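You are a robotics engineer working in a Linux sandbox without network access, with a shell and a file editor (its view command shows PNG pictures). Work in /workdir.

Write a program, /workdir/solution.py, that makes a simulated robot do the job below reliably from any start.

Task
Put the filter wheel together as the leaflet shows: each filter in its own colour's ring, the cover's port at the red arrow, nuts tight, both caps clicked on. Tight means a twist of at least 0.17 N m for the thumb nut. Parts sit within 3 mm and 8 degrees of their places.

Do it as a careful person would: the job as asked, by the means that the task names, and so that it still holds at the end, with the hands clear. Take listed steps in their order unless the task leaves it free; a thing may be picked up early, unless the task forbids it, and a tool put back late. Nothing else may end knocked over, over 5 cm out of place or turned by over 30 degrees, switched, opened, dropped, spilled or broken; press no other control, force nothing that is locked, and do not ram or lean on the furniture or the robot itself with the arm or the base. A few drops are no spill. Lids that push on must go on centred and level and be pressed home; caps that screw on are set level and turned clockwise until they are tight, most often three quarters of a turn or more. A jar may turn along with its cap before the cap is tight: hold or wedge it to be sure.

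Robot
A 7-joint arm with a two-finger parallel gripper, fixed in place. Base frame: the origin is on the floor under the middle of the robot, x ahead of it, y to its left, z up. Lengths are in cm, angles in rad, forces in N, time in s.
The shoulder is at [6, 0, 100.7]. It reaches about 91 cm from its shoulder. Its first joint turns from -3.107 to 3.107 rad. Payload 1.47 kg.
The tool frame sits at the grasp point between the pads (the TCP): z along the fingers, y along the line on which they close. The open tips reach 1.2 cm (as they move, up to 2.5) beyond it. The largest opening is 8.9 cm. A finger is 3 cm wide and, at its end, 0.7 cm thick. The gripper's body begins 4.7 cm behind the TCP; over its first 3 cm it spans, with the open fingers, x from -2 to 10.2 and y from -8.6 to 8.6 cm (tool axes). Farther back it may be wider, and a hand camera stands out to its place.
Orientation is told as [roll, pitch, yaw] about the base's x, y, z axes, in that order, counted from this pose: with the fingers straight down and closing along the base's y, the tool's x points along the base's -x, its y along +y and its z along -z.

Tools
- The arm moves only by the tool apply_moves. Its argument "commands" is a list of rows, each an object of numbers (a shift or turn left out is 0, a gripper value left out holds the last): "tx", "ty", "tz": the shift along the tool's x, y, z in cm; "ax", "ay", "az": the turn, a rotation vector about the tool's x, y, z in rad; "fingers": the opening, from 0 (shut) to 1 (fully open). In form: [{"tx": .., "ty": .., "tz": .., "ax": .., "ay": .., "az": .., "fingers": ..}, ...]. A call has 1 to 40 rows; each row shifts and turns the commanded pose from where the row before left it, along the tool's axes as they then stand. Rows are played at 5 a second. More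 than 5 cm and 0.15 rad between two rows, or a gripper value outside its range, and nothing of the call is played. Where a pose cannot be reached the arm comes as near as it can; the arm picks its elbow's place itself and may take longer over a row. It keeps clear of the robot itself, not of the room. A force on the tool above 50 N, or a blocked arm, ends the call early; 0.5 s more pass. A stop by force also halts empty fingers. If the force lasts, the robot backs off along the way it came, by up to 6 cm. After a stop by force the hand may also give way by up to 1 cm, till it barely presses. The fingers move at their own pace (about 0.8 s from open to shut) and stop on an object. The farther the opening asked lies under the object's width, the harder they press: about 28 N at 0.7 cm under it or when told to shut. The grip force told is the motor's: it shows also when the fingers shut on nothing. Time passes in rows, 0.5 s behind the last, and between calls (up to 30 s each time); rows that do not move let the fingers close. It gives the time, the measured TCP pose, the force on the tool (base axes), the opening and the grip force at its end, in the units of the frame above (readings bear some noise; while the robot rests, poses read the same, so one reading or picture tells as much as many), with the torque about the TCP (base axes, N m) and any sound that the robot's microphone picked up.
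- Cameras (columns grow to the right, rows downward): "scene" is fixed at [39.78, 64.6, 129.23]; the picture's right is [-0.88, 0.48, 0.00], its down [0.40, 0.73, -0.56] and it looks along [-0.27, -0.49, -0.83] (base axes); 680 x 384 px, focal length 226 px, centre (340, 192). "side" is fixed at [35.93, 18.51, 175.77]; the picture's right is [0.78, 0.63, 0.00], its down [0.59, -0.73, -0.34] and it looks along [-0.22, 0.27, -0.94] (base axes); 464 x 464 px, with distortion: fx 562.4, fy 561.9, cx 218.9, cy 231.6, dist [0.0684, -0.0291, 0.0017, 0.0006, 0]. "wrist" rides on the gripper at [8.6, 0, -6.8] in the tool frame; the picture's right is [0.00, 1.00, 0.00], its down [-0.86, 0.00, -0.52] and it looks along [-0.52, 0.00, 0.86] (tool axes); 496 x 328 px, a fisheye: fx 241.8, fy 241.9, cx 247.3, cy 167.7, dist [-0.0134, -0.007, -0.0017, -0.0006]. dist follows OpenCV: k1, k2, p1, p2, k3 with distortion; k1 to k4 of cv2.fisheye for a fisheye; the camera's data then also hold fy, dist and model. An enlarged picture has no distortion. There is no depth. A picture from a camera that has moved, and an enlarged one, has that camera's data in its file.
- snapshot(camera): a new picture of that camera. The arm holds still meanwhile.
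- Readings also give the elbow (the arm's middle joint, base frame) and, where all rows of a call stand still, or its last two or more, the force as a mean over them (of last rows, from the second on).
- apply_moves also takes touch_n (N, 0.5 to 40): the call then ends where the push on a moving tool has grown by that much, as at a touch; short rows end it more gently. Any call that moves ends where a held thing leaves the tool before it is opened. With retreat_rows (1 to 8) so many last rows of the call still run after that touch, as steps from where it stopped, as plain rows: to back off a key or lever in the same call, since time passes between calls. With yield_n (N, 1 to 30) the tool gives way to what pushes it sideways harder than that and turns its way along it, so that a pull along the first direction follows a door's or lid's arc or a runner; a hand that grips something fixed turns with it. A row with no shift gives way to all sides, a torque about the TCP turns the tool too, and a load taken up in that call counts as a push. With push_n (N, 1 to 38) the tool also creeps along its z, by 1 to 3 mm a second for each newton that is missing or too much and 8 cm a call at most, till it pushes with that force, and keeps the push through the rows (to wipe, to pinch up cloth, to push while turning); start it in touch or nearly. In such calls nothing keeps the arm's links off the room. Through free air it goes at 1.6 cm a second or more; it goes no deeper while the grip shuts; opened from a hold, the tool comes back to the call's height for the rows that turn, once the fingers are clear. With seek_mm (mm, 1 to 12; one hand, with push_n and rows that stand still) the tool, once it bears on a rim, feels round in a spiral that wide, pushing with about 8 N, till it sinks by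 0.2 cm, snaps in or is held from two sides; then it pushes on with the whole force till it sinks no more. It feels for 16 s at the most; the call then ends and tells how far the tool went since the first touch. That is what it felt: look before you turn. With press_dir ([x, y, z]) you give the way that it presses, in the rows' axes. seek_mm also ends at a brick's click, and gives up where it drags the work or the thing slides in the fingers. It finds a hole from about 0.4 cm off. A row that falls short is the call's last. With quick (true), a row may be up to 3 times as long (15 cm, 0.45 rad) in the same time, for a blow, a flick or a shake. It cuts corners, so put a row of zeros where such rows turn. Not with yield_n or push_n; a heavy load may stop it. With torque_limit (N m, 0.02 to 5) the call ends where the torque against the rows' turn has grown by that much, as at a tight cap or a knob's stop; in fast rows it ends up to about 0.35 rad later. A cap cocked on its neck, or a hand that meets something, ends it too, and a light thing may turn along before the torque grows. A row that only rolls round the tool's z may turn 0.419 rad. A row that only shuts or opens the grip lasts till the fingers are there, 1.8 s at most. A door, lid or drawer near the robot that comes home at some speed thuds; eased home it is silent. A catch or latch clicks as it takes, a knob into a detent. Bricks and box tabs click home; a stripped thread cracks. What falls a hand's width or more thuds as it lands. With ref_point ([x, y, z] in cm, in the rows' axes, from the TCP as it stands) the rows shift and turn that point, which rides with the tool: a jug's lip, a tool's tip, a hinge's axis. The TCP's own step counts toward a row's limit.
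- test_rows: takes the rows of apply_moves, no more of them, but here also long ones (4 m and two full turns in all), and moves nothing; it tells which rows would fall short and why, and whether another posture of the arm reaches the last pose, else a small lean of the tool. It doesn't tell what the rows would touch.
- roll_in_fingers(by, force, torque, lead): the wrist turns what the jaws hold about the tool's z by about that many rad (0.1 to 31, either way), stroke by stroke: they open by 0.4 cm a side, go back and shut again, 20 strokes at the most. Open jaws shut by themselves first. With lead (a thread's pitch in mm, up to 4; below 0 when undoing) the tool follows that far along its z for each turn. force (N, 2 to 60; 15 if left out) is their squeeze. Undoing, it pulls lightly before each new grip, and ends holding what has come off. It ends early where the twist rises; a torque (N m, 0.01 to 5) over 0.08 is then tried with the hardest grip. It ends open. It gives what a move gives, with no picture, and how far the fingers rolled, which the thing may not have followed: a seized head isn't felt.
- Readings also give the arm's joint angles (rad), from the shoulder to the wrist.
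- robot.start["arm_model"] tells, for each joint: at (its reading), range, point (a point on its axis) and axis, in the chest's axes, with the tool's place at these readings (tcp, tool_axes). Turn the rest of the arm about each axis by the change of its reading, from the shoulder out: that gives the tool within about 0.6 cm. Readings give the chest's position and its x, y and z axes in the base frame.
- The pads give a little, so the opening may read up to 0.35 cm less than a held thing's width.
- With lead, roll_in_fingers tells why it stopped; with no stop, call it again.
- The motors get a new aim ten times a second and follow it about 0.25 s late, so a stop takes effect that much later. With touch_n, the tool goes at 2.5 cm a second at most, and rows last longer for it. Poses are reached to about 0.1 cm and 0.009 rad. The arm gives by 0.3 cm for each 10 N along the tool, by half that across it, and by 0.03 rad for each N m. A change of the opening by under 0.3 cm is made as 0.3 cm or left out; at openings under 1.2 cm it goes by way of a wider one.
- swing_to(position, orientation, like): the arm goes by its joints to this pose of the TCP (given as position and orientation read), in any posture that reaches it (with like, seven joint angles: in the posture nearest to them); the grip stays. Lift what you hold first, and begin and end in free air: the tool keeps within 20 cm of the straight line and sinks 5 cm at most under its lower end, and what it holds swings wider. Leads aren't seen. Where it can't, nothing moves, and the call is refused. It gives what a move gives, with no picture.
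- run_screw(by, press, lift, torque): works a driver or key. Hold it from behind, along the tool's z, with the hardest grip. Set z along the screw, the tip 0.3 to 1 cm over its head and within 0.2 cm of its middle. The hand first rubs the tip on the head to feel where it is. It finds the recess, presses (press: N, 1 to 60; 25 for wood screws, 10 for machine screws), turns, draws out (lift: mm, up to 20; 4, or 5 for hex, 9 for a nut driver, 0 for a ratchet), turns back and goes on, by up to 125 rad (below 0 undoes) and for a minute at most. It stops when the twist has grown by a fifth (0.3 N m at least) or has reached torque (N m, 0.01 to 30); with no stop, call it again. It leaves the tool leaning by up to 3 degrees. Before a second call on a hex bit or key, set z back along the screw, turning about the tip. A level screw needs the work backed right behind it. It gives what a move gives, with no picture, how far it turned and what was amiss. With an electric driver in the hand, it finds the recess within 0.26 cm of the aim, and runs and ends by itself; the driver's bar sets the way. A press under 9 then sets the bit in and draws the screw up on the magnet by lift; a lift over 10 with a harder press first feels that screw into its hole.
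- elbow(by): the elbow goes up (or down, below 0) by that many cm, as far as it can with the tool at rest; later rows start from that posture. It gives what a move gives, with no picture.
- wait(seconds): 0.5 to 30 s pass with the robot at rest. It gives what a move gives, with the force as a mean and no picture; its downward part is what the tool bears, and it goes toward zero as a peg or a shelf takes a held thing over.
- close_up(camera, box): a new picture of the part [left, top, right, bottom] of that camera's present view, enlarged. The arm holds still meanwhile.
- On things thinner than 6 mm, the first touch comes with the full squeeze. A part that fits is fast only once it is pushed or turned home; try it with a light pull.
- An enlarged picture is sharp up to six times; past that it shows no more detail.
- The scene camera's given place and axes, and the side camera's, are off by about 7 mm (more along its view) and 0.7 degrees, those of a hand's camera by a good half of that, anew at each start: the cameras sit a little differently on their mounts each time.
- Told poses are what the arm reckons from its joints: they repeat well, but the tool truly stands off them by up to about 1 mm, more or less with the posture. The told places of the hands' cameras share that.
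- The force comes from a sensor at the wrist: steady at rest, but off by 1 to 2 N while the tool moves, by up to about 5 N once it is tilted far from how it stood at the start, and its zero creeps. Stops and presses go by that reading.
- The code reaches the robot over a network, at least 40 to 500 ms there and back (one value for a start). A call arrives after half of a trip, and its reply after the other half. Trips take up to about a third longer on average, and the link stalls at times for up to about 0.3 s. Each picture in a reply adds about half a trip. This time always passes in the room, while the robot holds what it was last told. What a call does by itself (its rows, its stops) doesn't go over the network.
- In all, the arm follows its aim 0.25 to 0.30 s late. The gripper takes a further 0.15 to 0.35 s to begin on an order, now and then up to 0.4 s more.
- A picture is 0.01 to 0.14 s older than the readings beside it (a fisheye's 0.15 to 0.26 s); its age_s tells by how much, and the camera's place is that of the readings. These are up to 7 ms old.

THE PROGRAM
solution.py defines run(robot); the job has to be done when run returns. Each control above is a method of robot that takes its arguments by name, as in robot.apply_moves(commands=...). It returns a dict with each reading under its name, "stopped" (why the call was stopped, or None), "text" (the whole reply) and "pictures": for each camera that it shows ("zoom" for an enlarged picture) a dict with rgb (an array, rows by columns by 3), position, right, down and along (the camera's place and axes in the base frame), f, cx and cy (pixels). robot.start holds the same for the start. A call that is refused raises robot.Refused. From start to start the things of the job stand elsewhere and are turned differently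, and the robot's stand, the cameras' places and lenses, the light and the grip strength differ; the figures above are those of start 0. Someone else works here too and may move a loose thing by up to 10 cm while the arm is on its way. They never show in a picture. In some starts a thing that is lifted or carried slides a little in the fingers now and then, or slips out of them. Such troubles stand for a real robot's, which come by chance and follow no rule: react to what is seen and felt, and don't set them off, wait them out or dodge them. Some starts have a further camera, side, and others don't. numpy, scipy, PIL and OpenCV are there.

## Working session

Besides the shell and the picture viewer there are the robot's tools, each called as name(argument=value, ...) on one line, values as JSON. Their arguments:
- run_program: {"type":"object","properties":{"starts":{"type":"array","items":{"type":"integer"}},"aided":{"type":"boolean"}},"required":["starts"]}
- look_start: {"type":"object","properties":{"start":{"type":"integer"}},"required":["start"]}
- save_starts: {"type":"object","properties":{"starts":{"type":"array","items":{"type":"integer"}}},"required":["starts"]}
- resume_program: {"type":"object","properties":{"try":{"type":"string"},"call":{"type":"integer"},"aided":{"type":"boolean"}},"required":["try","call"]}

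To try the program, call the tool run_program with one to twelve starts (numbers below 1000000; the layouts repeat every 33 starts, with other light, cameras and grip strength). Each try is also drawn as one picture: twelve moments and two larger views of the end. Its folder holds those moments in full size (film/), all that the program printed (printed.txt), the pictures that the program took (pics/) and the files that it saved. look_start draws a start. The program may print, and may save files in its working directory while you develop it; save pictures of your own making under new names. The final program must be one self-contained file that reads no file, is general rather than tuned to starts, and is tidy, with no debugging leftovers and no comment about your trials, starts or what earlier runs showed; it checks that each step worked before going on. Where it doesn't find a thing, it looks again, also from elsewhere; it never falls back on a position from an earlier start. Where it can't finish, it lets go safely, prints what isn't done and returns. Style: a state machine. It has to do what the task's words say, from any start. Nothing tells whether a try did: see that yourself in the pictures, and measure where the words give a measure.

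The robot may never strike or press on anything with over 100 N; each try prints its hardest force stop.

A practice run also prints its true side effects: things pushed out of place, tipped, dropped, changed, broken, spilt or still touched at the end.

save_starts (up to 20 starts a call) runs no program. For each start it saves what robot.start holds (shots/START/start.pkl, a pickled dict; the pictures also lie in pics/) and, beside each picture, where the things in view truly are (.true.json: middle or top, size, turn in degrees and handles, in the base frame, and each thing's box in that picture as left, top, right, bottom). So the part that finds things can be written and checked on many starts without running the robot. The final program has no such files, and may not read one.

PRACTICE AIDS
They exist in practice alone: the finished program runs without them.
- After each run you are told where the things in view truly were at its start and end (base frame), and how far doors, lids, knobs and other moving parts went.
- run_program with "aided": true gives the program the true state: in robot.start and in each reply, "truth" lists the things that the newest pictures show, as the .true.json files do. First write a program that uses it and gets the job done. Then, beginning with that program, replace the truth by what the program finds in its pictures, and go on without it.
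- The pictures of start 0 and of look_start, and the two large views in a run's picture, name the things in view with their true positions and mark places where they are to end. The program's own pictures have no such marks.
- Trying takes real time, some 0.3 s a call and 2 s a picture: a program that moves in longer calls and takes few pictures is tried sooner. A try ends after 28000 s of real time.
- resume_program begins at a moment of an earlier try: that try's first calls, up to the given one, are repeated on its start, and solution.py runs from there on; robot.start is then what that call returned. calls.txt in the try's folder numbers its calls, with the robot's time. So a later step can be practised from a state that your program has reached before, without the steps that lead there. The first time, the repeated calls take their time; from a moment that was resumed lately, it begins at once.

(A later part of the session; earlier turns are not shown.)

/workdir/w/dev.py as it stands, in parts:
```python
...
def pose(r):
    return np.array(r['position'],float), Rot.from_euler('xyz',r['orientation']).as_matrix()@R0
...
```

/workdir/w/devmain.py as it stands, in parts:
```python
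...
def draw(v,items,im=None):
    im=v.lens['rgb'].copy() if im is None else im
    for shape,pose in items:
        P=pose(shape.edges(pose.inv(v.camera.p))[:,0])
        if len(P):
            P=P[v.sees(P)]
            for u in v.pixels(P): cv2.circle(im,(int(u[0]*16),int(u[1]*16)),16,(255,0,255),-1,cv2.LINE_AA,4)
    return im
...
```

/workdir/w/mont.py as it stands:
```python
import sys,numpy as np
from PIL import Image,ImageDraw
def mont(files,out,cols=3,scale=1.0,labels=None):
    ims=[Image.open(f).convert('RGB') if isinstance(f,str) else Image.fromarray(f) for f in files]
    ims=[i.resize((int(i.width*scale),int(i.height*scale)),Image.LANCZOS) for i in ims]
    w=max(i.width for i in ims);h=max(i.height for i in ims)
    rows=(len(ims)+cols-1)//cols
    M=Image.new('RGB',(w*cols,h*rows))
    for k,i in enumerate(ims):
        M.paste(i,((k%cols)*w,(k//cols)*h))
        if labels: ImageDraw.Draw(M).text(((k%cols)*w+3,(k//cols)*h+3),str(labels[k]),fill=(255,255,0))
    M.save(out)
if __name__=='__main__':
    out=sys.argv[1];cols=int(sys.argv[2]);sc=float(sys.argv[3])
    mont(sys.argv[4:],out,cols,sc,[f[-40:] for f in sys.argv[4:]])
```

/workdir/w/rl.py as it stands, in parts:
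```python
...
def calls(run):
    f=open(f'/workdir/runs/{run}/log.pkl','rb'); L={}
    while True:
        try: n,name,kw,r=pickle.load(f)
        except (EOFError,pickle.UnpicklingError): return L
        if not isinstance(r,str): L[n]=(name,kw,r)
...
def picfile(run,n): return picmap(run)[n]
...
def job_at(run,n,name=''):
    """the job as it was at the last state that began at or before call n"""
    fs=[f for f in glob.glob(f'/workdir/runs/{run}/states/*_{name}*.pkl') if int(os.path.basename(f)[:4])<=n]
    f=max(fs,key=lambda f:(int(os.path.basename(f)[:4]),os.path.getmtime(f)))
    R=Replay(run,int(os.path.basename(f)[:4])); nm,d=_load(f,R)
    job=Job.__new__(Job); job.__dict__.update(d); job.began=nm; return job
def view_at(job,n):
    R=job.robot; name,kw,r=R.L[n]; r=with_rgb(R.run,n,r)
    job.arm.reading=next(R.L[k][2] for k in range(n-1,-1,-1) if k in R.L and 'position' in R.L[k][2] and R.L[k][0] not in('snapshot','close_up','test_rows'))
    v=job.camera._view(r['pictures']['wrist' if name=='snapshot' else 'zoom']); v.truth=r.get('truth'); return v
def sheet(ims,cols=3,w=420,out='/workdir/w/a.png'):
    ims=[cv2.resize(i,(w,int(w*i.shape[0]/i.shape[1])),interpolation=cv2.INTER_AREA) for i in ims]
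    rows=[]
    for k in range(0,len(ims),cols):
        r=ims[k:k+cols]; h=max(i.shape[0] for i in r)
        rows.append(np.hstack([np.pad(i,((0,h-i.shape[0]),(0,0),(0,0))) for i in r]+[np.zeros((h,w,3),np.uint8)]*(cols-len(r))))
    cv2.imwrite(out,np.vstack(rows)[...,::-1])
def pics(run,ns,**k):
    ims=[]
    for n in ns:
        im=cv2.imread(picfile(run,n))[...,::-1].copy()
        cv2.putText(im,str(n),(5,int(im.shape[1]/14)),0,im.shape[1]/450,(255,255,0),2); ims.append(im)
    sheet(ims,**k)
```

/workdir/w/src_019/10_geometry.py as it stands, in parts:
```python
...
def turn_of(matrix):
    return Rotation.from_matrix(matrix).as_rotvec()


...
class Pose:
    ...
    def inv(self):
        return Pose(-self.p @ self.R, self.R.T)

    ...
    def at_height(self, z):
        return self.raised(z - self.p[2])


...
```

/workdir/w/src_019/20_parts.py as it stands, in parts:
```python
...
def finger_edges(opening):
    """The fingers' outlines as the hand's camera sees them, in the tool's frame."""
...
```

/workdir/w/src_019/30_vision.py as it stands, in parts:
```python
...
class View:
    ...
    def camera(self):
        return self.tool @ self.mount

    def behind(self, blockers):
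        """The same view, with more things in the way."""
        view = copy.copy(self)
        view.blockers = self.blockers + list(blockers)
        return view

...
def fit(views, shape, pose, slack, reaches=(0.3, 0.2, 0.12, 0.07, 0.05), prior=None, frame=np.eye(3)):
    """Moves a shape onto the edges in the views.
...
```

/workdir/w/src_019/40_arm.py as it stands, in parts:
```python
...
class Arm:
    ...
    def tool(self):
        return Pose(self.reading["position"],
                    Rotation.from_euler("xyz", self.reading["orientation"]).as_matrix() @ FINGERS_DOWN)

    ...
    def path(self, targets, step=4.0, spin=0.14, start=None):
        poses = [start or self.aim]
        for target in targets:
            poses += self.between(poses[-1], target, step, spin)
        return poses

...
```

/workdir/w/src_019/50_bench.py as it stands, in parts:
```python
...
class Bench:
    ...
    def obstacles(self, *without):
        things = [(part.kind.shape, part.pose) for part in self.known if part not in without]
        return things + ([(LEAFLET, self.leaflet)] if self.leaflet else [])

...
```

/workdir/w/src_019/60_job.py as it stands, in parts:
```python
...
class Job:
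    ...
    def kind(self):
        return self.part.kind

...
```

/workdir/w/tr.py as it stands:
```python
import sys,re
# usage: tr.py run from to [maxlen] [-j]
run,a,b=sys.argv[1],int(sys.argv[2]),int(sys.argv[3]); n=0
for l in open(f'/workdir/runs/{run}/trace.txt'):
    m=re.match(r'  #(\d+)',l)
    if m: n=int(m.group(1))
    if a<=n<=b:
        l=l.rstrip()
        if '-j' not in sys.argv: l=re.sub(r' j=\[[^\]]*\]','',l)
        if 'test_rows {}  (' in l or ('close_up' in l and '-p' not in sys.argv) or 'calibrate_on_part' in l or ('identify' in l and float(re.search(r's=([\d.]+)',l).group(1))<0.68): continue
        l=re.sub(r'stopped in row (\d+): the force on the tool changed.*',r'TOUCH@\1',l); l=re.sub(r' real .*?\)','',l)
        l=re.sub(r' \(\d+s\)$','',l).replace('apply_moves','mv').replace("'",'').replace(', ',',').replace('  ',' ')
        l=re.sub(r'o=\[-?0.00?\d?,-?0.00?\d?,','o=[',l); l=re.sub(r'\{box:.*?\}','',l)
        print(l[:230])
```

```bash
cd /workdir; python3 w/tr.py 019_start2 276 282 -p; python3 w/tr.py 019_start8 268 296 -p; cat > w/t1.py <<'E'
exec(open('/workdir/w/rl.py').read())
ims=[]
for run,ns in (('019_start2',(257,268,272,276)),):
    for n in ns: ims.append(cv2.imread(picfile(run,n))[...,::-1])
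sheet(ims,4,400)
E
python3 w/t1.py
```

```text
 #276 close_up  
   find_on_seat NUT s=0.42 n=124 p=[16.79 41.49 83.11] yaw=-89.3 tilt=0.046
!! TROUBLE the part is not on its seat
== RECOVER @276 [thumb nut 1]
 #277 mv[6] t=735.1 p=[16.78,41.14,89.16] o=[-0.166] F=[-0.14,-0.24,0.55] w=3.57/0.0 
== APPROACH @277 [thumb nut 1]
== SEARCH @277 [thumb nut 1]
 #279 mv[14] t=739.8 p=[16.81,41.53,100.01] o=[-1.468] F=[-0.22,0.12,0.3] w=3.57/0.1 
 #280 snapshot {} 
 #282 mv[16] t=745.4 p=[16.8,41.5,100.06] o=[0.129] F=[0.16,-0.23,0.21] w=3.57/0.1 
 #268 mv[15] t=559.1 p=[26.48,52.9,88.52] o=[0.499] F=[-0.41,-0.29,-0.08] w=2.35/24.4 
== ALIGN @268 [thumb nut 1] hold=[-0.1 -0.  2.61] [ 0.  -0.  -0.52]
 #269 close_up  
   measure_hold NUT s=0.80 n=98 p=[26.54 52.92 85.94] yaw=58.4 tilt=0.003
   measure_hold NUT s=0.98 n=98 p=[26.41 52.85 86.09] yaw=58.4 tilt=0.003
   measure_seat COVER s=0.64 n=47 p=[18.2 53.26 78.19] yaw=-1.6 tilt=0.000
   measure_seat shape s=0.94 n=32 p=[18.11 53.39 74.19] yaw=-1.5 tilt=0.000
 #270 mv[7] {touch_n: 5.0} t=563.0 p=[26.67,53.14,87.03] o=[0.499] F=[-0.36,-0.14,-0.16] w=2.35/23.6 
 #271 close_up  
   measure_hold NUT s=0.96 n=98 p=[26.59 53.08 84.61] yaw=58.4 tilt=0.004
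   measure_seat COVER s=0.69 n=39 p=[18.24 53.28 78.19] yaw=-1.6 tilt=0.000
   measure_seat shape s=0.90 n=18 p=[18.15 53.38 74.19] yaw=-1.5 tilt=0.000
 #272 mv[6] {touch_n: 5.0} t=565.6 p=[26.65,53.05,86.01] o=[0.499] F=[-0.66,-0.32,-0.14] w=2.35/24.5 
 #273 mv[4] {touch_n: 5.0} t=567.3 p=[26.68,53.18,86.24] o=[0.499] F=[-0.38,-0.21,-0.2] w=2.35/24.9 
 #274 mv[4] {touch_n: 5.0} t=568.9 p=[26.82,53.12,86.08] o=[0.499] F=[-0.46,-0.25,0.03] w=2.35/24.1 
== INSERT @274 [thumb nut 1] hold=[ 0.09 -0.02 2.42] [ 0.  -0.  -0.52]
 #275 mv[6] {touch_n: 5.0} t=570.4 p=[26.68,53.17,85.86] o=[0.498] F=[-0.1,-0.3,-0.1] w=2.31/23.6 [TOUCH@4
 #276 mv[5] {push_n: 8,seek_mm: 3} t=578.2 p=[26.77,52.82,85.63] o=[0.499] F=[0.39,-0.28,7.38] w=2.31/24.1 [the tool went since the first touch: [0.06,-0.33,-0.06],stopped in row 5: it sank and bears again,or is held from two side
== START_NUT @276 [thumb nut 1] hold=[ 0.09 -0.02 2.42] [ 0.  -0.  -0.52]
 #277 mv[14] t=581.9 p=[26.7,52.64,85.58] o=[-0.89] F=[-1.56,-9.14,3.84] w=2.31/24.1 
 #278 mv[14] t=585.5 p=[26.53,52.67,85.57] o=[-2.274] F=[-1.79,-4.99,2.68] w=2.31/24.1 
 #279 mv[14] t=589.1 p=[26.52,52.85,85.54] o=[2.612] F=[-2.34,1.35,-1.77] w=2.31/23.9 
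 #280 mv[1] t=590.1 p=[26.52,52.85,85.54] o=[2.614] F=[-1.7,0.1,-2.0] w=2.31/23.3 
 #281 mv[6] {touch_n: 4} t=591.9 p=[26.52,52.85,85.54] o=[2.616] F=[-1.1,-1.5,-1.0] w=2.31/23.9 [TOUCH@5
 #282 mv[2] t=593.6 p=[26.52,52.85,85.55] o=[2.616] F=[-0.46,-0.63,0.06] w=3.12/0.1 
== TIGHTEN @282 [thumb nut 1]
 #283 mv[4] t=595.2 p=[26.52,52.85,85.54] o=[2.616] F=[-0.26,-0.31,0.27] w=3.12/0.1 
 #284 close_up  
   find_on_seat NUT s=0.34 n=121 p=[26.66 53.16 82.54] yaw=-1.5 tilt=0.017
!! TROUBLE the part is not on its seat
== RECOVER @284 [thumb nut 1]
 #285 mv[5] t=597.7 p=[26.48,52.79,89.31] o=[2.616] F=[-0.47,-0.37,0.52] w=3.12/0.0 
== APPROACH @285 [thumb nut 1]
== SEARCH @285 [thumb nut 1]
 #287 mv[19] t=603.5 p=[26.71,53.05,100.14] o=[-1.651] F=[-0.32,-0.51,0.44] w=3.12/0.0 
 #288 snapshot {} 
 #290 mv[16] t=609.5 p=[26.68,53.04,100.16] o=[-0.053] F=[-0.06,-0.51,0.48] w=3.12/0.0 
 #291 snapshot {} 
 #292 close_up  
 #294 mv[27] t=618.6 p=[26.63,53.04,100.12] o=[3.037] F=[-0.37,-0.29,0.6] w=3.12/0.0 
 #295 snapshot {} 
```

View /workdir/w/a.png

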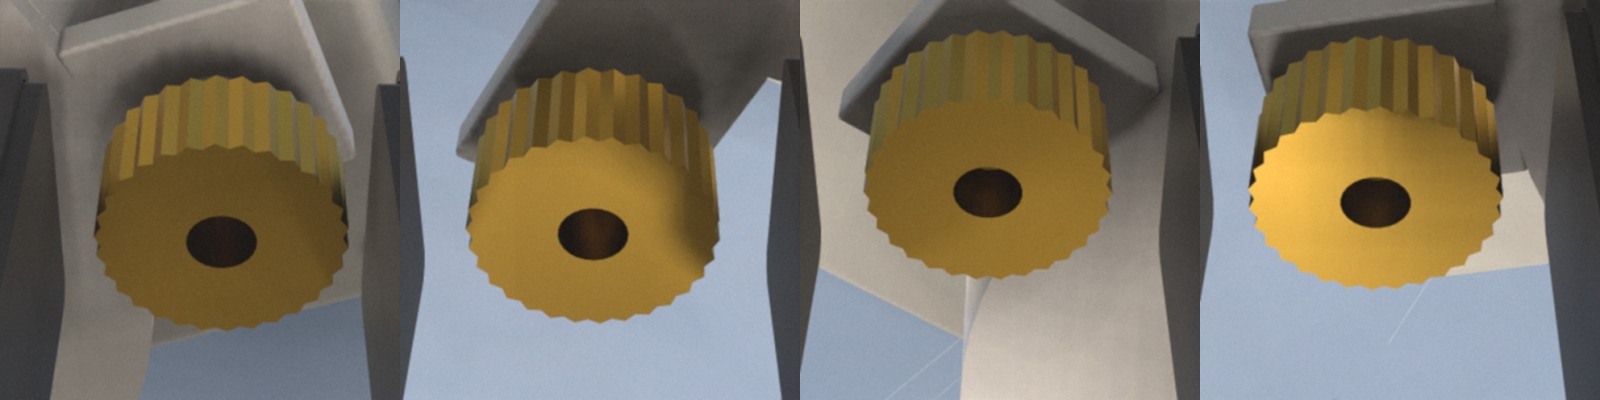

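```bash
cd /workdir; python3 w/tr.py 019_start8 0 268 | grep -E "measure_seat|find_on_seat|== APPROACH|confirm BASE|TROUBLE|read_disc" | cut -c1-110; cat > w/t1.py <<'E'
exec(open('/workdir/w/rl.py').read())
L=calls('019_start8'); last=None
for n,(name,kw,r) in L.items():
    for t in r.get('truth') or []:
        if 'base' in t['name']:
            cur=(t.get('middle'),t.get('turn', t.get('turned')))
            if cur!=last: print(n,cur, {k:v for k,v in t.items()} if last is None else '')
            last=cur
E
python3 w/t1.py
```

```text
   read_disc DISC s=0.94 n=587 p=[-14.35 44.36 74.21] yaw=22.6 tilt=0.000
   confirm BASE s=0.95 n=371 p=[18.08 53.33 74.19] yaw=-1.4 tilt=0.000
   confirm BASE s=0.91 n=436 p=[18.06 53.38 74.18] yaw=-1.4 tilt=0.000
== APPROACH @61 [disc onto the shaft]
   measure_seat BASE s=1.00 n=85 p=[18.05 53.35 74.19] yaw=-1.5 tilt=0.000
   measure_seat BASE s=0.86 n=78 p=[18.05 53.32 74.19] yaw=-1.5 tilt=0.000
   find_on_seat DISC s=0.99 n=474 p=[18.04 53.38 78.69] yaw=58.3 tilt=0.007
== APPROACH @79 [shaft cap]
   measure_seat DISC s=0.98 n=201 p=[18.02 53.27 78.6 ] yaw=58.2 tilt=0.000
   measure_seat DISC s=0.97 n=145 p=[18.  53.27 78.59] yaw=58.1 tilt=0.000
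   find_on_seat SHAFT_CAP s=0.93 n=84 p=[18.01 53.33 80.7 ] yaw=58.1 tilt=0.007
== APPROACH @100 [filter 1]
== APPROACH @112 [filter 1]
   measure_seat DISC s=0.93 n=105 p=[17.99 53.29 78.6 ] yaw=58.1 tilt=0.000
   measure_seat DISC s=0.95 n=64 p=[17.96 53.27 78.59] yaw=57.8 tilt=0.000
   find_on_seat FILTER s=0.96 n=100 p=[18.15 57.83 78.96] yaw=57.8 tilt=0.006
== APPROACH @130 [filter 2]
   measure_seat DISC s=0.89 n=124 p=[18.1 53.32 78.6 ] yaw=58.3 tilt=0.000
   measure_seat DISC s=0.73 n=78 p=[18.12 53.32 78.61] yaw=58.4 tilt=0.000
   find_on_seat FILTER s=0.95 n=98 p=[14.24 55.72 78.89] yaw=58.4 tilt=0.004
== APPROACH @147 [filter 3]
!! TROUBLE the fingers met something on the way down
== APPROACH @154 [filter 3]
   measure_seat DISC s=0.99 n=108 p=[18.05 53.28 78.59] yaw=58.3 tilt=0.000
   measure_seat DISC s=0.97 n=60 p=[18.07 53.27 78.59] yaw=58.1 tilt=0.000
   find_on_seat FILTER s=0.92 n=98 p=[14.02 51.2 78.79] yaw=58.1 tilt=0.006
== APPROACH @173 [filter 4]
   measure_seat DISC s=1.00 n=99 p=[17.95 53.28 78.59] yaw=57.2 tilt=0.000
   measure_seat DISC s=0.94 n=80 p=[17.96 53.27 78.59] yaw=57.2 tilt=0.000
   find_on_seat FILTER s=0.83 n=98 p=[17.79 48.78 78.88] yaw=57.2 tilt=0.039
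== APPROACH @191 [filter 5]
   measure_seat DISC s=0.96 n=95 p=[18.05 53.32 78.6 ] yaw=57.4 tilt=0.000
   measure_seat DISC s=1.00 n=63 p=[18.03 53.29 78.59] yaw=57.5 tilt=0.000
   find_on_seat FILTER s=0.93 n=98 p=[21.79 50.88 78.87] yaw=57.5 tilt=0.008
== APPROACH @209 [filter 6]
   measure_seat DISC s=0.88 n=141 p=[18.05 53.32 78.6 ] yaw=57.6 tilt=0.000
   measure_seat DISC s=0.83 n=101 p=[18.07 53.3 78.59] yaw=57.5 tilt=0.000
   find_on_seat FILTER s=0.91 n=100 p=[22.02 55.45 78.97] yaw=57.5 tilt=0.006
== APPROACH @227 [cover]
== APPROACH @240 [cover]
   measure_seat DISC s=0.00 n=0 p=[18.07 53.3 78.58] yaw=57.5 tilt=0.000
   measure_seat DISC s=0.00 n=0 p=[18.07 53.3 78.58] yaw=57.5 tilt=0.000
   find_on_seat COVER s=0.93 n=278 p=[18.19 53.22 78.26] yaw=-1.6 tilt=0.008
== APPROACH @259 [thumb nut 1]
0 (None, None) {'name': 'filter wheel base', 'centre': [18.0, 53.3, 78.6], 'size': [20.0, 16.0, 9.3], 'yaw': -2.0, 'tilt': 0, 'foot_top_z': [74.0, 83.3]}
```

```bash
cd /workdir; python3 w/tr.py 019_start8 227 268 -p| cut -c1-170; cat > w/t1.py <<'E'
exec(open('/workdir/w/rl.py').read())
L=calls('019_start8'); last={}
for n,(name,kw,r) in L.items():
    for t in r.get('truth') or []:
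        if t['name'] in('filter wheel base','wheel cover'):
            cur=(t['centre'],t['yaw'],t['tilt'])
            if cur!=last.get(t['name']): print(n,t['name'],cur)
            last[t['name']]=cur
pics('019_start8',[250,254,258,269,271,284],cols=3,w=500)
E
python3 w/t1.py
```

```text
 #227 close_up  
   find_on_seat FILTER s=0.91 n=100 p=[22.02 55.45 78.97] yaw=57.5 tilt=0.006
== FINISH_STEP @227 [filter 6]
== APPROACH @227 [cover]
 #228 test_rows {} would fall short: row 7 (row 7: the arm is stretched; short by 0.9 cm and 0.0 rad; no clear posture reaches the last pose from here; it does with the t
 #230 mv[16] t=472.8 p=[-13.1,73.69,88.42] o=[0.0,0.349,-1.299] F=[-0.39,-0.47,-0.13] w=4.75/0.1 
 #231 mv[4] t=474.4 p=[-13.12,73.92,88.43] o=[0.0,0.349,-1.297] F=[-0.26,-0.7,-0.37] w=4.75/0.1 
 #232 close_up  
   confirm COVER s=0.68 n=224 p=[-13.05 69.14 74.25] yaw=-178.1 tilt=0.000
   confirm COVER s=0.68 n=224 p=[-13.05 69.14 74.25] yaw=-178.1 tilt=0.000
== GRASP @232 [cover]
 #233 mv[13] {touch_n: 5.0} t=478.8 p=[-13.19,73.76,82.61] o=[0.0,0.349,-1.297] F=[-0.5,-0.9,-0.3] w=4.75/0.0 
 #234 mv[7] {touch_n: 5.0} t=481.0 p=[-13.18,73.73,81.65] o=[0.0,0.349,-1.297] F=[-0.27,-0.6,0.05] w=4.75/0.1 
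 #235 close_up  
   confirm COVER s=0.90 n=192 p=[-13.04 69.12 74.31] yaw=-178.1 tilt=0.000
 #236 mv[2] t=483.4 p=[-13.17,73.75,81.63] o=[0.0,0.349,-1.302] F=[-0.26,-0.57,-0.01] w=3.52/25.4 
 #237 mv[4] {touch_n: 7.0} t=485.1 p=[-13.22,73.77,82.65] o=[0.0,0.35,-1.302] F=[-0.4,-0.9,-1.6] w=3.52/25.0 
== BRING_NEARER @237 [cover] hold=[-6.73 -1.05 5.34] [-0.31 -0.25 1.79]
 #238 mv[7] t=487.9 p=[-13.65,62.56,83.51] o=[0.0,0.35,-1.3] F=[-0.2,-0.6,-1.2] w=3.52/25.4 
 #239 mv[12] {touch_n: 4.0} t=490.8 p=[-13.76,62.62,81.53] o=[0.0,0.35,-1.3] F=[-0.3,-1.0,-0.1] w=3.52/24.9 [TOUCH@11
 #240 mv[2] t=492.4 p=[-13.71,62.49,81.53] o=[0.0,0.35,-1.3] F=[-0.18,-0.6,-0.31] w=4.29/0.0 
== APPROACH @240 [cover]
 #242 mv[18] t=498.4 p=[-13.74,62.39,88.47] o=[0.03] F=[-0.1,-0.35,0.16] w=4.75/0.1 
 #243 close_up  
   confirm COVER s=0.83 n=311 p=[-13.5  58.09 74.26] yaw=-178.1 tilt=0.000
   confirm COVER s=0.83 n=311 p=[-13.5  58.09 74.26] yaw=-178.1 tilt=0.000
== GRASP @243 [cover]
 #244 mv[14] {touch_n: 5.0} t=503.0 p=[-13.6,62.49,82.16] o=[0.03] F=[-0.3,-0.3,0.1] w=4.75/0.0 
 #245 mv[7] {touch_n: 5.0} t=505.4 p=[-13.65,62.53,81.24] o=[0.03] F=[0.13,-0.28,0.09] w=4.75/0.0 
 #246 close_up  
   confirm COVER s=0.95 n=276 p=[-13.55 58.04 74.32] yaw=-178.1 tilt=0.000
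 #247 mv[2] t=507.4 p=[-13.67,62.54,81.26] o=[0.033] F=[-0.02,-0.24,0.51] w=3.52/25.1 
 #248 mv[4] {touch_n: 7.0} t=509.0 p=[-13.62,62.52,82.22] o=[0.033] F=[0.1,-0.2,-1.0] w=3.52/24.8 
== CARRY @248 [cover] hold=[ 0.02 -4.5  6.94] [-0.  -0.  -3.14]
 #249 mv[30] t=516.7 p=[18.0,48.71,91.65] o=[3.117] F=[-0.26,-0.51,-1.03] w=3.52/24.7 
== ALIGN @249 [cover] hold=[ 0.02 -4.5  6.94] [-0.  -0.  -3.14]
 #250 close_up  
   measure_hold COVER s=0.94 n=235 p=[18.23 53.2 84.74] yaw=-1.4 tilt=0.005
   measure_seat DISC s=0.00 n=0 p=[18.07 53.3 78.58] yaw=57.5 tilt=0.000
 #251 mv[11] {touch_n: 5.0} t=520.2 p=[17.9,48.68,88.39] o=[3.119] F=[-0.07,-0.26,-1.05] w=3.52/24.5 
 #252 close_up  
   measure_hold COVER s=0.96 n=235 p=[18.16 53.21 81.52] yaw=-1.3 tilt=0.002
   measure_seat DISC s=0.00 n=0 p=[18.07 53.3 78.58] yaw=57.5 tilt=0.000
 #253 mv[6] {touch_n: 5.0} t=522.7 p=[17.92,48.65,87.42] o=[3.119] F=[-0.18,-0.24,-0.95] w=3.52/25.2 
 #254 mv[4] {touch_n: 5.0} t=524.3 p=[17.76,48.84,87.45] o=[3.119] F=[-0.19,-0.31,-0.83] w=3.52/25.6 
 #255 mv[4] {touch_n: 5.0} t=525.9 p=[17.81,48.66,87.38] o=[3.119] F=[-0.32,-0.22,-0.9] w=3.52/25.0 
== INSERT @255 [cover] hold=[ 0.13 -4.51 6.89] [-0.  0.  3.14]
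 #256 mv[18] {touch_n: 8.0} t=530.4 p=[17.89,48.71,85.13] o=[3.119] F=[-0.4,-0.5,1.0] w=3.52/25.2 [TOUCH@18
 #257 mv[2] t=532.0 p=[17.86,48.63,85.12] o=[3.119] F=[-0.35,-0.04,0.16] w=4.29/0.0 
== CHECK @257 [cover]
 #258 mv[7] t=534.2 p=[17.84,48.61,88.16] o=[3.119] F=[-0.28,-0.44,0.14] w=4.29/0.0 
 #259 close_up  
   find_on_seat COVER s=0.93 n=278 p=[18.19 53.22 78.26] yaw=-1.6 tilt=0.008
== FINISH_STEP @259 [cover]
== APPROACH @259 [thumb nut 1]
 #261 mv[23] t=541.8 p=[39.9,55.55,89.34] o=[-0.522] F=[-0.34,-0.31,0.1] w=3.56/0.0 
 #262 close_up  
   confirm NUT s=0.98 n=121 p=[40.01 55.6 74.19] yaw=0.0 tilt=0.000
== GRASP @262 [thumb nut 1]
 #263 mv[24] {touch_n: 5.0} t=547.8 p=[39.98,55.59,77.81] o=[-0.522] F=[-0.3,-0.4,0.2] w=3.56/0.0 
 #264 mv[7] {touch_n: 5.0} t=550.0 p=[40.0,55.6,76.81] o=[-0.522] F=[-0.51,-0.32,0.15] w=3.56/0.1 
 #265 close_up  
   confirm NUT s=0.67 n=123 p=[40.07 55.55 74.2 ] yaw=0.0 tilt=0.000
   confirm NUT s=0.67 n=123 p=[40.07 55.55 74.2 ] yaw=0.0 tilt=0.000
 #266 mv[2] t=553.3 p=[40.0,55.6,76.81] o=[-0.522] F=[-0.54,-0.38,0.22] w=2.35/24.7 
 #267 mv[4] {touch_n: 7.0} t=554.9 p=[39.97,55.57,77.89] o=[-0.522] F=[-0.2,-0.2,-0.2] w=2.35/24.7 
== CARRY @267 [thumb nut 1] hold=[-0.1 -0.  2.61] [ 0.  -0.  -0.52]
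 #268 mv[15] t=559.1 p=[26.48,52.9,88.52] o=[0.499] F=[-0.41,-0.29,-0.08] w=2.35/24.4 
== ALIGN @268 [thumb nut 1] hold=[-0.1 -0.  2.61] [ 0.  -0.  -0.52]
0 filter wheel base ([18.0, 53.3, 78.6], -2.0, 0)
0 wheel cover ([-12.9, 69.2, 77.1], -178.0, 0)
76 filter wheel base ([18.1, 53.3, 78.6], -2.0, 0)
237 wheel cover ([-13.0, 69.2, 78.1], -178.0, 0)
238 wheel cover ([-13.4, 58.1, 79.1], -178.0, 0)
239 wheel cover ([-13.5, 58.1, 77.1], -178.0, 0)
240 wheel cover ([-13.5, 58.0, 77.1], -178.0, 0)
247 wheel cover ([-13.6, 58.0, 77.1], -178.0, 0)
248 wheel cover ([-13.5, 57.9, 78.0], -178.0, 0)
249 wheel cover ([18.3, 53.2, 87.6], -1.0, 1)
250 wheel cover ([18.2, 53.2, 87.6], -1.0, 1)
251 wheel cover ([18.1, 53.2, 84.4], -1.0, 0)
253 wheel cover ([18.2, 53.1, 83.4], -1.0, 0)
254 wheel cover ([18.0, 53.3, 83.4], -1.0, 0)
255 wheel cover ([18.1, 53.1, 83.4], -1.0, 0)
256 wheel cover ([18.1, 53.2, 81.1], -1.0, 0)
257 wheel cover ([18.1, 53.2, 81.1], -2.0, 0)
275 wheel cover ([18.2, 53.2, 81.1], -2.0, 0)
276 filter wheel base ([18.2, 53.1, 78.6], -3.0, 0)
276 wheel cover ([18.2, 53.0, 81.1], -3.0, 0)Traceback (most recent call last):
  File "/workdir/w/t1.py", line 9, in <module>
    pics('019_start8',[250,254,258,269,271,284],cols=3,w=500)
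    ~~~~^^^^^^^^^^^^^^^^^^^^^^^^^^^^^^^^^^^^^^^^^^^^^^^^^^^^^
  File "<string>", line 57, in pics
  File "<string>", line 19, in picfile
KeyError: 254
```

```bash
cd /workdir; python3 w/tr.py 019_start31 0 75 -p| cut -c1-150 | grep -v identify | grep -v close_up | head -120
```

```text
== SURVEY @0 []
 #1 mv[20] t=4.9 p=[40.68,30.17,106.69] o=[-2.425] F=[0.0,0.0,-0.2] w=8.88/0.1 
 #2 swing_to[0] t=7.8 p=[40.69,30.16,106.71] o=[-2.422] F=[0.1,-0.1,-0.1] w=8.88/0.0 
 #3 mv[4] t=9.9 p=[40.71,30.16,106.71] o=[-2.422] F=[0.23,-0.18,0.0] w=4.4/0.1 
   calibrate_on_fingers shape s=0.85 n=116 p=[ 41.06 30.15 106.34] yaw=41.2 tilt=3.138
 #6 mv[20] t=15.9 p=[47.64,31.59,107.15] o=[-0.005,0.539,-0.857] F=[0.08,-0.27,-0.47] w=4.4/0.0 
 #7 snapshot {} 
 #9 mv[11] t=21.1 p=[57.82,6.43,107.18] o=[0.0,0.548,-1.379] F=[-0.12,-0.39,-0.4] w=4.4/0.0 
 #10 snapshot {} 
 #12 mv[18] t=27.7 p=[26.3,48.09,107.11] o=[-0.004,0.539,-0.335] F=[-0.36,0.04,-0.38] w=4.4/0.0 
 #13 snapshot {} 
   find_height DISC s=0.77 n=587 p=[ 4.18 31.55 74.62] yaw=7.5 tilt=0.000
   find_height DISC s=0.99 n=587 p=[ 4.2 31.52 74.39] yaw=7.6 tilt=0.000
   find_large BASE s=0.78 n=233 p=[25.71 36.32 73.87] yaw=-178.1 tilt=0.000
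   find_large BASE s=0.78 n=223 p=[25.86 36.52 74. ] yaw=-177.9 tilt=0.000
   find_large COVER s=0.85 n=288 p=[-2.84 51.69 74.38] yaw=-174.3 tilt=0.000
   find_large COVER s=0.89 n=342 p=[-2.8 51.74 74.3 ] yaw=-174.3 tilt=0.000
   find_leaflet LEAFLET s=0.77 n=82 p=[20.75 77.07 74.39] yaw=4.0 tilt=0.000
 #22 mv[11] t=42.6 p=[-0.46,51.84,107.11] o=[-0.002,0.548,0.189] F=[-0.33,-0.13,-0.53] w=4.4/0.1 
 #23 snapshot {} 
 #26 mv[18] t=48.8 p=[47.76,31.49,107.07] o=[-0.004,0.538,-0.855] F=[0.12,-0.36,-0.57] w=4.4/0.0 
 #27 snapshot {} 
 #38 mv[11] t=61.2 p=[57.96,6.39,107.14] o=[0.003,0.543,-1.379] F=[-0.07,-0.43,-0.5] w=4.4/0.0 
 #39 mv[4] t=62.7 p=[57.81,6.51,107.15] o=[0.003,0.543,-1.379] F=[-0.01,-0.09,-0.54] w=4.4/0.0 
 #40 snapshot {} 
 #42 mv[15] t=67.4 p=[45.95,43.81,107.08] o=[-0.005,0.543,-0.683] F=[-0.25,0.14,-0.46] w=4.4/0.1 
 #43 snapshot {} 
== READ_DISC @44 []
 #46 mv[19] t=74.0 p=[4.19,31.59,88.69] o=[-0.765] F=[-0.26,0.0,-0.06] w=4.4/0.0 
   confirm DISC s=0.54 n=587 p=[ 4.18 31.65 74.35] yaw=7.5 tilt=0.000
   confirm DISC s=0.54 n=587 p=[ 4.18 31.65 74.35] yaw=7.5 tilt=0.000
 #49 mv[7] t=80.8 p=[4.19,31.52,100.37] o=[-1.105] F=[-0.11,-0.51,0.39] w=4.4/0.0 
 #50 snapshot {} 
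   find_large DISC s=0.93 n=587 p=[ 4.1 31.65 74.08] yaw=7.5 tilt=0.000
   find_large DISC s=0.96 n=587 p=[ 4.21 31.62 74.13] yaw=7.5 tilt=0.000
 #53 mv[7] t=87.0 p=[4.18,31.65,88.68] o=[-0.761] F=[-0.24,0.33,-0.41] w=4.4/0.1 
   confirm DISC s=0.55 n=587 p=[ 4.17 31.65 74.35] yaw=7.5 tilt=0.000
   confirm DISC s=0.55 n=587 p=[ 4.17 31.65 74.35] yaw=7.5 tilt=0.000
 #56 mv[7] t=94.3 p=[4.19,31.59,100.39] o=[-1.105] F=[-0.09,-0.3,0.28] w=4.4/0.1 
 #57 snapshot {} 
   find_large DISC s=0.93 n=587 p=[ 4.12 31.63 74.06] yaw=7.5 tilt=0.000
   find_large DISC s=0.95 n=587 p=[ 4.2 31.6 74.06] yaw=7.5 tilt=0.000
 #60 mv[7] t=100.1 p=[4.2,31.61,88.72] o=[-0.763] F=[-0.21,0.17,-0.46] w=4.4/0.0 
   confirm DISC s=0.58 n=587 p=[ 4.19 31.64 74.35] yaw=7.5 tilt=0.000
   confirm DISC s=0.58 n=587 p=[ 4.19 31.64 74.35] yaw=7.5 tilt=0.000
 #63 mv[7] t=107.0 p=[4.21,31.63,100.38] o=[-1.105] F=[-0.03,-0.55,0.22] w=4.4/0.1 
 #64 snapshot {} 
   find_large DISC s=0.93 n=587 p=[ 4.13 31.65 74.06] yaw=7.5 tilt=0.000
   find_large DISC s=0.97 n=587 p=[ 4.22 31.62 74.08] yaw=7.5 tilt=0.000
!! TROUBLE the filter disc is not to be found
== RECOVER @65 []
 #66 mv[4] t=109.3 p=[4.21,31.63,100.38] o=[-1.105] F=[-0.04,-0.14,-0.2] w=4.4/0.2 
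== SURVEY @66 []
 #67 mv[9] t=112.1 p=[18.3,44.4,106.71] o=[-1.847] F=[-0.6,0.0,-0.1] w=4.4/0.0 
 #68 swing_to[0] t=113.2 p=[18.21,44.3,106.67] o=[-1.847] F=[0.0,-0.4,-0.1] w=4.4/0.1 
 #69 mv[4] t=114.7 p=[18.23,44.31,106.68] o=[-1.847] F=[-0.14,-0.22,-0.13] w=4.4/0.2 
   calibrate_on_fingers shape s=0.93 n=116 p=[ 18.23 44.32 106.66] yaw=74.2 tilt=3.140
== READ_DISC @70 []
 #72 mv[12] t=120.5 p=[4.2,31.57,88.69] o=[-0.759] F=[-0.13,-0.22,-0.32] w=4.4/0.2 
   confirm DISC s=0.56 n=587 p=[ 4.19 31.65 74.35] yaw=7.5 tilt=0.000
   confirm DISC s=0.56 n=587 p=[ 4.19 31.65 74.35] yaw=7.5 tilt=0.000
 #75 mv[7] t=127.2 p=[4.19,31.59,100.41] o=[-1.106] F=[-0.04,-0.56,0.27] w=4.4/0.1 
```

```bash
cd /workdir; cat > w/t2.py <<'E'
exec(open('/workdir/w/rl.py').read())
import re
EB=EDGE_BIAS
for s in (0,2,28,23,8,31):
    run=f'019_start{s}'; L=calls(run); print('==',run)
    for f in sorted(glob.glob(f'/workdir/runs/{run}/states/*_grasp.pkl')):
        n=int(os.path.basename(f)[:4]); job=job_at(run,n,'grasp')
        if job.take_lean: continue
        m=next((k for k in range(n+1,n+5) if L[k][0]=='close_up'),None)
        if m is None or L[n][0]!='close_up': continue
        part=job.part; H=job.bench.height; out=[]
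        vs=[view_at(job,k).behind(job.bench.obstacles(part)) for k in (n,m)]
        sp=0 if part.kind.is_round else .05
        EDGE_BIAS=0.
        free=[fit([v],part.kind.shape,part.pose,(1,1,1,0,0,sp)) for v in vs]
        lock=[fit([v],part.kind.shape,part.pose.at_height(H),(1,1,0,0,0,sp)) for v in vs]
        if min(r.support for r in free)<.7: continue
        R=vs[1].tool.R
        d=(lock[1].pose.p-lock[0].pose.p)@R; e=(free[1].pose.p-free[0].pose.p)@R
        print(f"{part.kind.name:12s} H={H:.2f} zfar={free[0].pose.p[2]-H:+.2f} znear={free[1].pose.p[2]-H:+.2f} lock dx={d[0]:+.3f} dy={d[1]:+.3f} free dx={e[0]:+.3f} sup {free[0].support:.2f} {free[1].support:.2f} / {lock[0].support:.2f} {lock[1].support:.2f}")
    print('mount',job.camera.mount.p,'told',job.camera.told.p,np.round(turn_of(job.camera.mount.R@job.camera.told.R.T),4).tolist())
E
python3 w/t2.py
```

```text
== 019_start0
filter disc  H=74.06 zfar=+0.02 znear=+0.03 lock dx=-0.026 dy=-0.009 free dx=-0.014 sup 0.98 0.82 / 0.98 0.81
shaft cap    H=74.06 zfar=+0.07 znear=+0.04 lock dx=+0.038 dy=-0.018 free dx=+0.043 sup 1.00 0.96 / 1.00 0.96
filter       H=74.06 zfar=+0.04 znear=+0.03 lock dx=+0.006 dy=-0.025 free dx=+0.018 sup 0.93 0.89 / 0.93 0.88
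filter       H=74.06 zfar=+0.07 znear=+0.04 lock dx=-0.003 dy=+0.003 free dx=+0.011 sup 0.88 0.99 / 0.88 0.98
filter       H=74.06 zfar=-0.03 znear=-0.13 lock dx=+0.031 dy=+0.052 free dx=-0.065 sup 0.93 0.77 / 0.93 0.89
filter       H=74.06 zfar=+0.04 znear=+0.03 lock dx=-0.004 dy=-0.030 free dx=+0.010 sup 0.98 0.95 / 0.97 0.94
filter       H=74.06 zfar=+0.07 znear=+0.03 lock dx=-0.020 dy=+0.035 free dx=-0.016 sup 0.98 0.98 / 0.96 0.99
filter       H=74.06 zfar=+0.01 znear=+0.04 lock dx=+0.021 dy=-0.018 free dx=+0.054 sup 0.85 0.98 / 0.85 0.98
cover        H=74.06 zfar=+0.02 znear=-0.00 lock dx=+0.007 dy=-0.015 free dx=-0.001 sup 0.89 0.93 / 0.89 0.92
thumb nut    H=74.06 zfar=-0.04 znear=+0.07 lock dx=+0.018 dy=-0.007 free dx=+0.114 sup 0.95 0.99 / 0.95 0.98
thumb nut    H=74.06 zfar=-0.12 znear=+0.06 lock dx=-0.031 dy=-0.010 free dx=+0.092 sup 0.96 0.98 / 0.94 0.98
thumb nut    H=74.06 zfar=-0.05 znear=+0.06 lock dx=+0.013 dy=-0.020 free dx=+0.101 sup 0.98 0.98 / 0.96 0.99
dust cap     H=74.06 zfar=+0.03 znear=+0.03 lock dx=+0.019 dy=+0.011 free dx=+0.037 sup 0.98 0.93 / 0.98 0.91
mount [ 8.56  0.32 -5.99] told [ 8.66  0.1  -6.81] [-0.0001, -0.0046, -0.0002]
== 019_start2
filter disc  H=74.01 zfar=-0.01 znear=+0.00 lock dx=-0.025 dy=-0.029 free dx=-0.018 sup 0.94 0.94 / 0.94 0.94
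shaft cap    H=74.01 zfar=+0.02 znear=+0.01 lock dx=+0.013 dy=-0.002 free dx=+0.011 sup 0.99 0.99 / 0.99 0.99
filter       H=74.01 zfar=-0.05 znear=-0.05 lock dx=+0.046 dy=-0.008 free dx=+0.024 sup 0.98 0.98 / 0.98 0.98
filter       H=74.01 zfar=-0.02 znear=+0.00 lock dx=+0.033 dy=+0.005 free dx=+0.043 sup 0.93 0.89 / 0.94 0.89
filter       H=74.01 zfar=-0.05 znear=-0.04 lock dx=+0.015 dy=+0.032 free dx=+0.003 sup 0.99 0.95 / 0.99 0.95
filter       H=74.01 zfar=-0.04 znear=-0.02 lock dx=+0.017 dy=+0.017 free dx=+0.019 sup 0.97 0.98 / 0.98 0.98
filter       H=74.01 zfar=-0.01 znear=-0.03 lock dx=+0.024 dy=-0.003 free dx=-0.001 sup 0.98 0.98 / 0.98 0.98
filter       H=74.01 zfar=+0.00 znear=-0.06 lock dx=+0.005 dy=-0.033 free dx=-0.049 sup 0.95 0.92 / 0.95 0.93
cover        H=74.01 zfar=-0.05 znear=-0.05 lock dx=+0.030 dy=-0.003 free dx=+0.030 sup 0.91 0.94 / 0.89 0.93
thumb nut    H=74.01 zfar=+0.03 znear=+0.12 lock dx=-0.068 dy=+0.011 free dx=+0.031 sup 0.97 0.98 / 0.97 0.93
mount [ 8.87  0.27 -7.51] told [ 8.64 -0.17 -6.83] [-0.0016, 0.0005, -0.0]
== 019_start28
filter disc  H=74.10 zfar=+0.02 znear=+0.02 lock dx=-0.005 dy=-0.012 free dx=-0.000 sup 0.98 0.94 / 0.99 0.95
shaft cap    H=74.10 zfar=+0.03 znear=+0.05 lock dx=-0.011 dy=-0.012 free dx=+0.021 sup 0.94 0.98 / 0.94 0.98
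filter       H=74.10 zfar=+0.01 znear=+0.03 lock dx=-0.015 dy=+0.002 free dx=+0.015 sup 0.96 0.98 / 0.96 0.98
filter       H=74.10 zfar=+0.05 znear=+0.04 lock dx=-0.045 dy=-0.007 free dx=-0.019 sup 0.87 1.00 / 0.86 1.00
filter       H=74.10 zfar=+0.08 znear=-0.01 lock dx=-0.033 dy=+0.007 free dx=-0.079 sup 0.98 0.91 / 0.99 0.91
filter       H=74.10 zfar=+0.01 znear=+0.06 lock dx=-0.091 dy=+0.030 free dx=-0.027 sup 0.96 0.99 / 0.95 0.99
filter       H=74.10 zfar=-0.08 znear=-0.01 lock dx=-0.005 dy=+0.027 free dx=+0.025 sup 0.89 0.99 / 0.89 0.99
filter       H=74.10 zfar=+0.03 znear=+0.03 lock dx=-0.022 dy=-0.026 free dx=-0.003 sup 0.95 1.00 / 0.95 1.00
cover        H=74.10 zfar=+0.02 znear=+0.01 lock dx=-0.005 dy=-0.016 free dx=-0.008 sup 0.93 0.93 / 0.93 0.93
thumb nut    H=74.10 zfar=-0.08 znear=+0.05 lock dx=-0.029 dy=+0.006 free dx=+0.055 sup 0.95 0.97 / 0.95 0.98
thumb nut    H=74.10 zfar=-0.06 znear=+0.08 lock dx=-0.054 dy=+0.026 free dx=+0.065 sup 0.96 0.98 / 0.96 0.98
dust cap     H=74.10 zfar=+0.04 znear=+0.03 lock dx=-0.015 dy=-0.011 free dx=-0.002 sup 1.00 0.99 / 0.99 0.98
mount [ 8.84 -0.23 -6.45] told [ 8.58  0.09 -6.84] [-0.0079, -0.0011, -0.0002]
== 019_start23
filter disc  H=74.11 zfar=-0.02 znear=+0.01 lock dx=-0.019 dy=+0.005 free dx=-0.008 sup 0.99 0.83 / 0.99 0.84
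shaft cap    H=74.11 zfar=+0.06 znear=+0.05 lock dx=-0.013 dy=+0.004 free dx=+0.013 sup 1.00 0.99 / 1.00 0.99
filter       H=74.11 zfar=+0.05 znear=+0.02 lock dx=-0.016 dy=+0.002 free dx=-0.011 sup 0.98 0.98 / 0.98 0.98
filter       H=74.11 zfar=-0.06 znear=+0.04 lock dx=+0.007 dy=-0.008 free dx=+0.067 sup 0.87 0.99 / 0.88 0.99
filter       H=74.11 zfar=+0.03 znear=+0.01 lock dx=+0.017 dy=-0.014 free dx=+0.010 sup 0.97 0.96 / 0.97 0.96
filter       H=74.11 zfar=-0.02 znear=+0.03 lock dx=-0.035 dy=+0.006 free dx=+0.004 sup 0.97 0.98 / 0.97 0.98
filter       H=74.11 zfar=+0.04 znear=+0.01 lock dx=-0.007 dy=-0.036 free dx=-0.012 sup 0.98 0.99 / 0.98 0.99
filter       H=74.11 zfar=-0.02 znear=+0.06 lock dx=-0.017 dy=+0.017 free dx=+0.049 sup 0.84 0.98 / 0.84 0.98
cover        H=74.11 zfar=-0.00 znear=-0.02 lock dx=+0.000 dy=-0.010 free dx=-0.007 sup 0.91 0.89 / 0.91 0.90
thumb nut    H=74.11 zfar=-0.08 znear=+0.07 lock dx=-0.022 dy=-0.021 free dx=+0.085 sup 0.95 0.98 / 0.95 0.98
thumb nut    H=74.11 zfar=-0.10 znear=+0.08 lock dx=-0.028 dy=-0.006 free dx=+0.094 sup 0.97 0.98 / 0.93 0.99
dust cap     H=74.11 zfar=+0.00 znear=+0.06 lock dx=-0.028 dy=-0.017 free dx=+0.017 sup 0.93 0.94 / 0.93 0.96
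mount [ 8.45 -0.03 -6.43] told [ 8.73 -0.08 -6.85] [0.0016, 0.0012, -0.0001]
== 019_start8
filter disc  H=74.19 zfar=+0.04 znear=+0.09 lock dx=+0.013 dy=-0.002 free dx=+0.052 sup 0.97 0.95 / 0.99 0.64
shaft cap    H=74.19 zfar=+0.27 znear=+0.26 lock dx=-0.152 dy=-0.039 free dx=-0.035 sup 0.98 0.99 / 0.95 0.81
filter       H=74.19 zfar=+0.24 znear=+0.26 lock dx=-0.181 dy=-0.042 free dx=-0.078 sup 0.98 0.98 / 0.99 0.70
filter       H=74.19 zfar=-0.20 znear=+0.13 lock dx=-0.019 dy=+0.019 free dx=+0.165 sup 0.88 0.98 / 0.89 0.86
filter       H=74.19 zfar=+0.15 znear=+0.15 lock dx=-0.060 dy=-0.027 free dx=-0.002 sup 0.98 0.96 / 0.98 0.79
filter       H=74.19 zfar=+0.14 znear=+0.16 lock dx=-0.107 dy=-0.010 free dx=-0.044 sup 0.95 0.98 / 0.97 0.80
filter       H=74.19 zfar=+0.01 znear=+0.05 lock dx=+0.011 dy=-0.012 free dx=+0.057 sup 0.98 0.98 / 0.98 0.98
filter       H=74.19 zfar=-0.09 znear=+0.25 lock dx=-0.000 dy=+0.008 free dx=+0.221 sup 0.85 0.99 / 0.85 0.72
cover        H=74.19 zfar=+0.18 znear=+0.19 lock dx=+0.025 dy=+0.000 free dx=+0.029 sup 0.96 0.94 / 0.49 0.54
thumb nut    H=74.19 zfar=+0.18 znear=+0.28 lock dx=-0.084 dy=-0.016 free dx=+0.127 sup 0.98 0.99 / 0.98 0.68
mount [ 7.42 -0.16 -5.83] told [ 8.76  0.14 -6.77] [0.0004, -0.0036, -0.001]
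== 019_start31
filter disc  H=74.16 zfar=-0.04 znear=-0.02 lock dx=+0.023 dy=-0.007 free dx=+0.028 sup 0.99 0.94 / 0.96 0.93
shaft cap    H=74.16 zfar=+0.03 znear=+0.04 lock dx=-0.006 dy=+0.012 free dx=+0.014 sup 0.99 1.00 / 1.00 1.00
filter       H=74.16 zfar=-0.01 znear=+0.04 lock dx=-0.035 dy=-0.024 free dx=+0.003 sup 0.95 0.97 / 0.95 0.96
filter       H=74.16 zfar=-0.03 znear=+0.03 lock dx=+0.018 dy=+0.020 free dx=+0.054 sup 0.98 0.98 / 0.98 0.98
filter       H=74.16 zfar=-0.01 znear=+0.02 lock dx=-0.007 dy=+0.006 free dx=+0.015 sup 0.98 0.97 / 0.98 0.97
filter       H=74.16 zfar=-0.02 znear=+0.03 lock dx=-0.025 dy=+0.020 free dx=+0.011 sup 0.98 0.98 / 0.98 0.98
filter       H=74.16 zfar=-0.02 znear=+0.01 lock dx=-0.041 dy=+0.026 free dx=-0.022 sup 0.99 0.98 / 0.99 0.98
filter       H=74.16 zfar=-0.04 znear=+0.02 lock dx=-0.010 dy=+0.005 free dx=+0.025 sup 0.92 0.98 / 0.90 0.98
cover        H=74.16 zfar=+0.01 znear=-0.01 lock dx=+0.000 dy=+0.002 free dx=-0.005 sup 0.95 0.96 / 0.95 0.95
cover        H=74.16 zfar=-0.01 znear=+0.00 lock dx=-0.004 dy=-0.003 free dx=+0.000 sup 0.96 0.95 / 0.96 0.95
thumb nut    H=74.16 zfar=-0.06 znear=+0.05 lock dx=-0.021 dy=-0.006 free dx=+0.050 sup 0.97 0.98 / 0.97 0.98
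thumb nut    H=74.16 zfar=-0.09 znear=+0.05 lock dx=-0.045 dy=+0.022 free dx=+0.035 sup 0.96 0.98 / 0.96 0.98
mount [ 8.46 -0.16 -7.2 ] told [ 8.73  0.1  -6.83] [-0.0022, -0.0033, 0.0001]
```

```bash
cd /workdir; grep -h calibrate_on_fingers runs/019_*/trace.txt | cut -c1-120; cat > w/t3.py <<'E'
exec(open('/workdir/w/rl.py').read())
ims=[]
for s in (0,2,28,23,8,31):
    run=f'019_start{s}'; L=calls(run)
    n=next(k for k in L if L[k][0]=='close_up')
    job=job_at(run,60 if s!=31 else 300,'approach') if 0 else job_at(run,400,'grasp')
    v=view_at(job,n); v.blockers=[]; w=job.arm.opening
    r=fit([v],finger_edges(w),v.tool,(.8,.8,.8,0,0,0),(.2,.12,.05))
    print(s,n,w,r.support,v.tool.inv(r.pose.p))
    ims.append(draw(v,[(finger_edges(w),v.tool)]))
sheet(ims,3,560)
E
python3 w/t3.py
```

```text
      calibrate_on_fingers shape s=0.99 n=111 p=[ 45.43  24.06 107.47] yaw=31.1 tilt=3.139
      calibrate_on_fingers shape s=0.88 n=116 p=[ 25.83  41.26 106.05] yaw=63.7 tilt=3.138
      calibrate_on_fingers shape s=0.89 n=116 p=[ 18.3   44.56 107.16] yaw=74.3 tilt=3.137
      calibrate_on_fingers shape s=0.92 n=114 p=[ 18.52  44.   107.06] yaw=74.4 tilt=3.137
      calibrate_on_fingers shape s=0.85 n=116 p=[ 41.06  30.15 106.34] yaw=41.2 tilt=3.138
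      calibrate_on_fingers shape s=0.93 n=116 p=[ 18.23  44.32 106.66] yaw=74.2 tilt=3.140
      calibrate_on_fingers shape s=0.92 n=116 p=[ 18.3   44.31 106.74] yaw=74.6 tilt=3.139
      calibrate_on_fingers shape s=0.92 n=116 p=[ 18.29  44.29 106.7 ] yaw=74.4 tilt=3.138
      calibrate_on_fingers shape s=0.91 n=116 p=[ 18.31  44.33 106.68] yaw=74.5 tilt=3.138
      calibrate_on_fingers shape s=0.88 n=116 p=[ 18.29  44.26 106.69] yaw=74.7 tilt=3.138
      calibrate_on_fingers shape s=0.90 n=116 p=[ 18.25  44.3  106.69] yaw=74.5 tilt=3.140
      calibrate_on_fingers shape s=0.86 n=104 p=[ 39.97  32.89 107.63] yaw=44.5 tilt=3.140
0 4 4.4 0.972972972972973 [-0.02 -0.   -0.  ]
2 4 4.39 0.896551724137931 [0.03 0.   0.  ]
28 4 4.35 0.9210526315789473 [-0.02  0.01 -0.  ]
23 4 4.4 0.9051724137931034 [-0.04  0.   -0.  ]
8 4 4.4 0.8461538461538461 [-0.05 -0.02 -0.  ]
31 4 4.4 0.8275862068965517 [-0.04 -0.01 -0.01]
```

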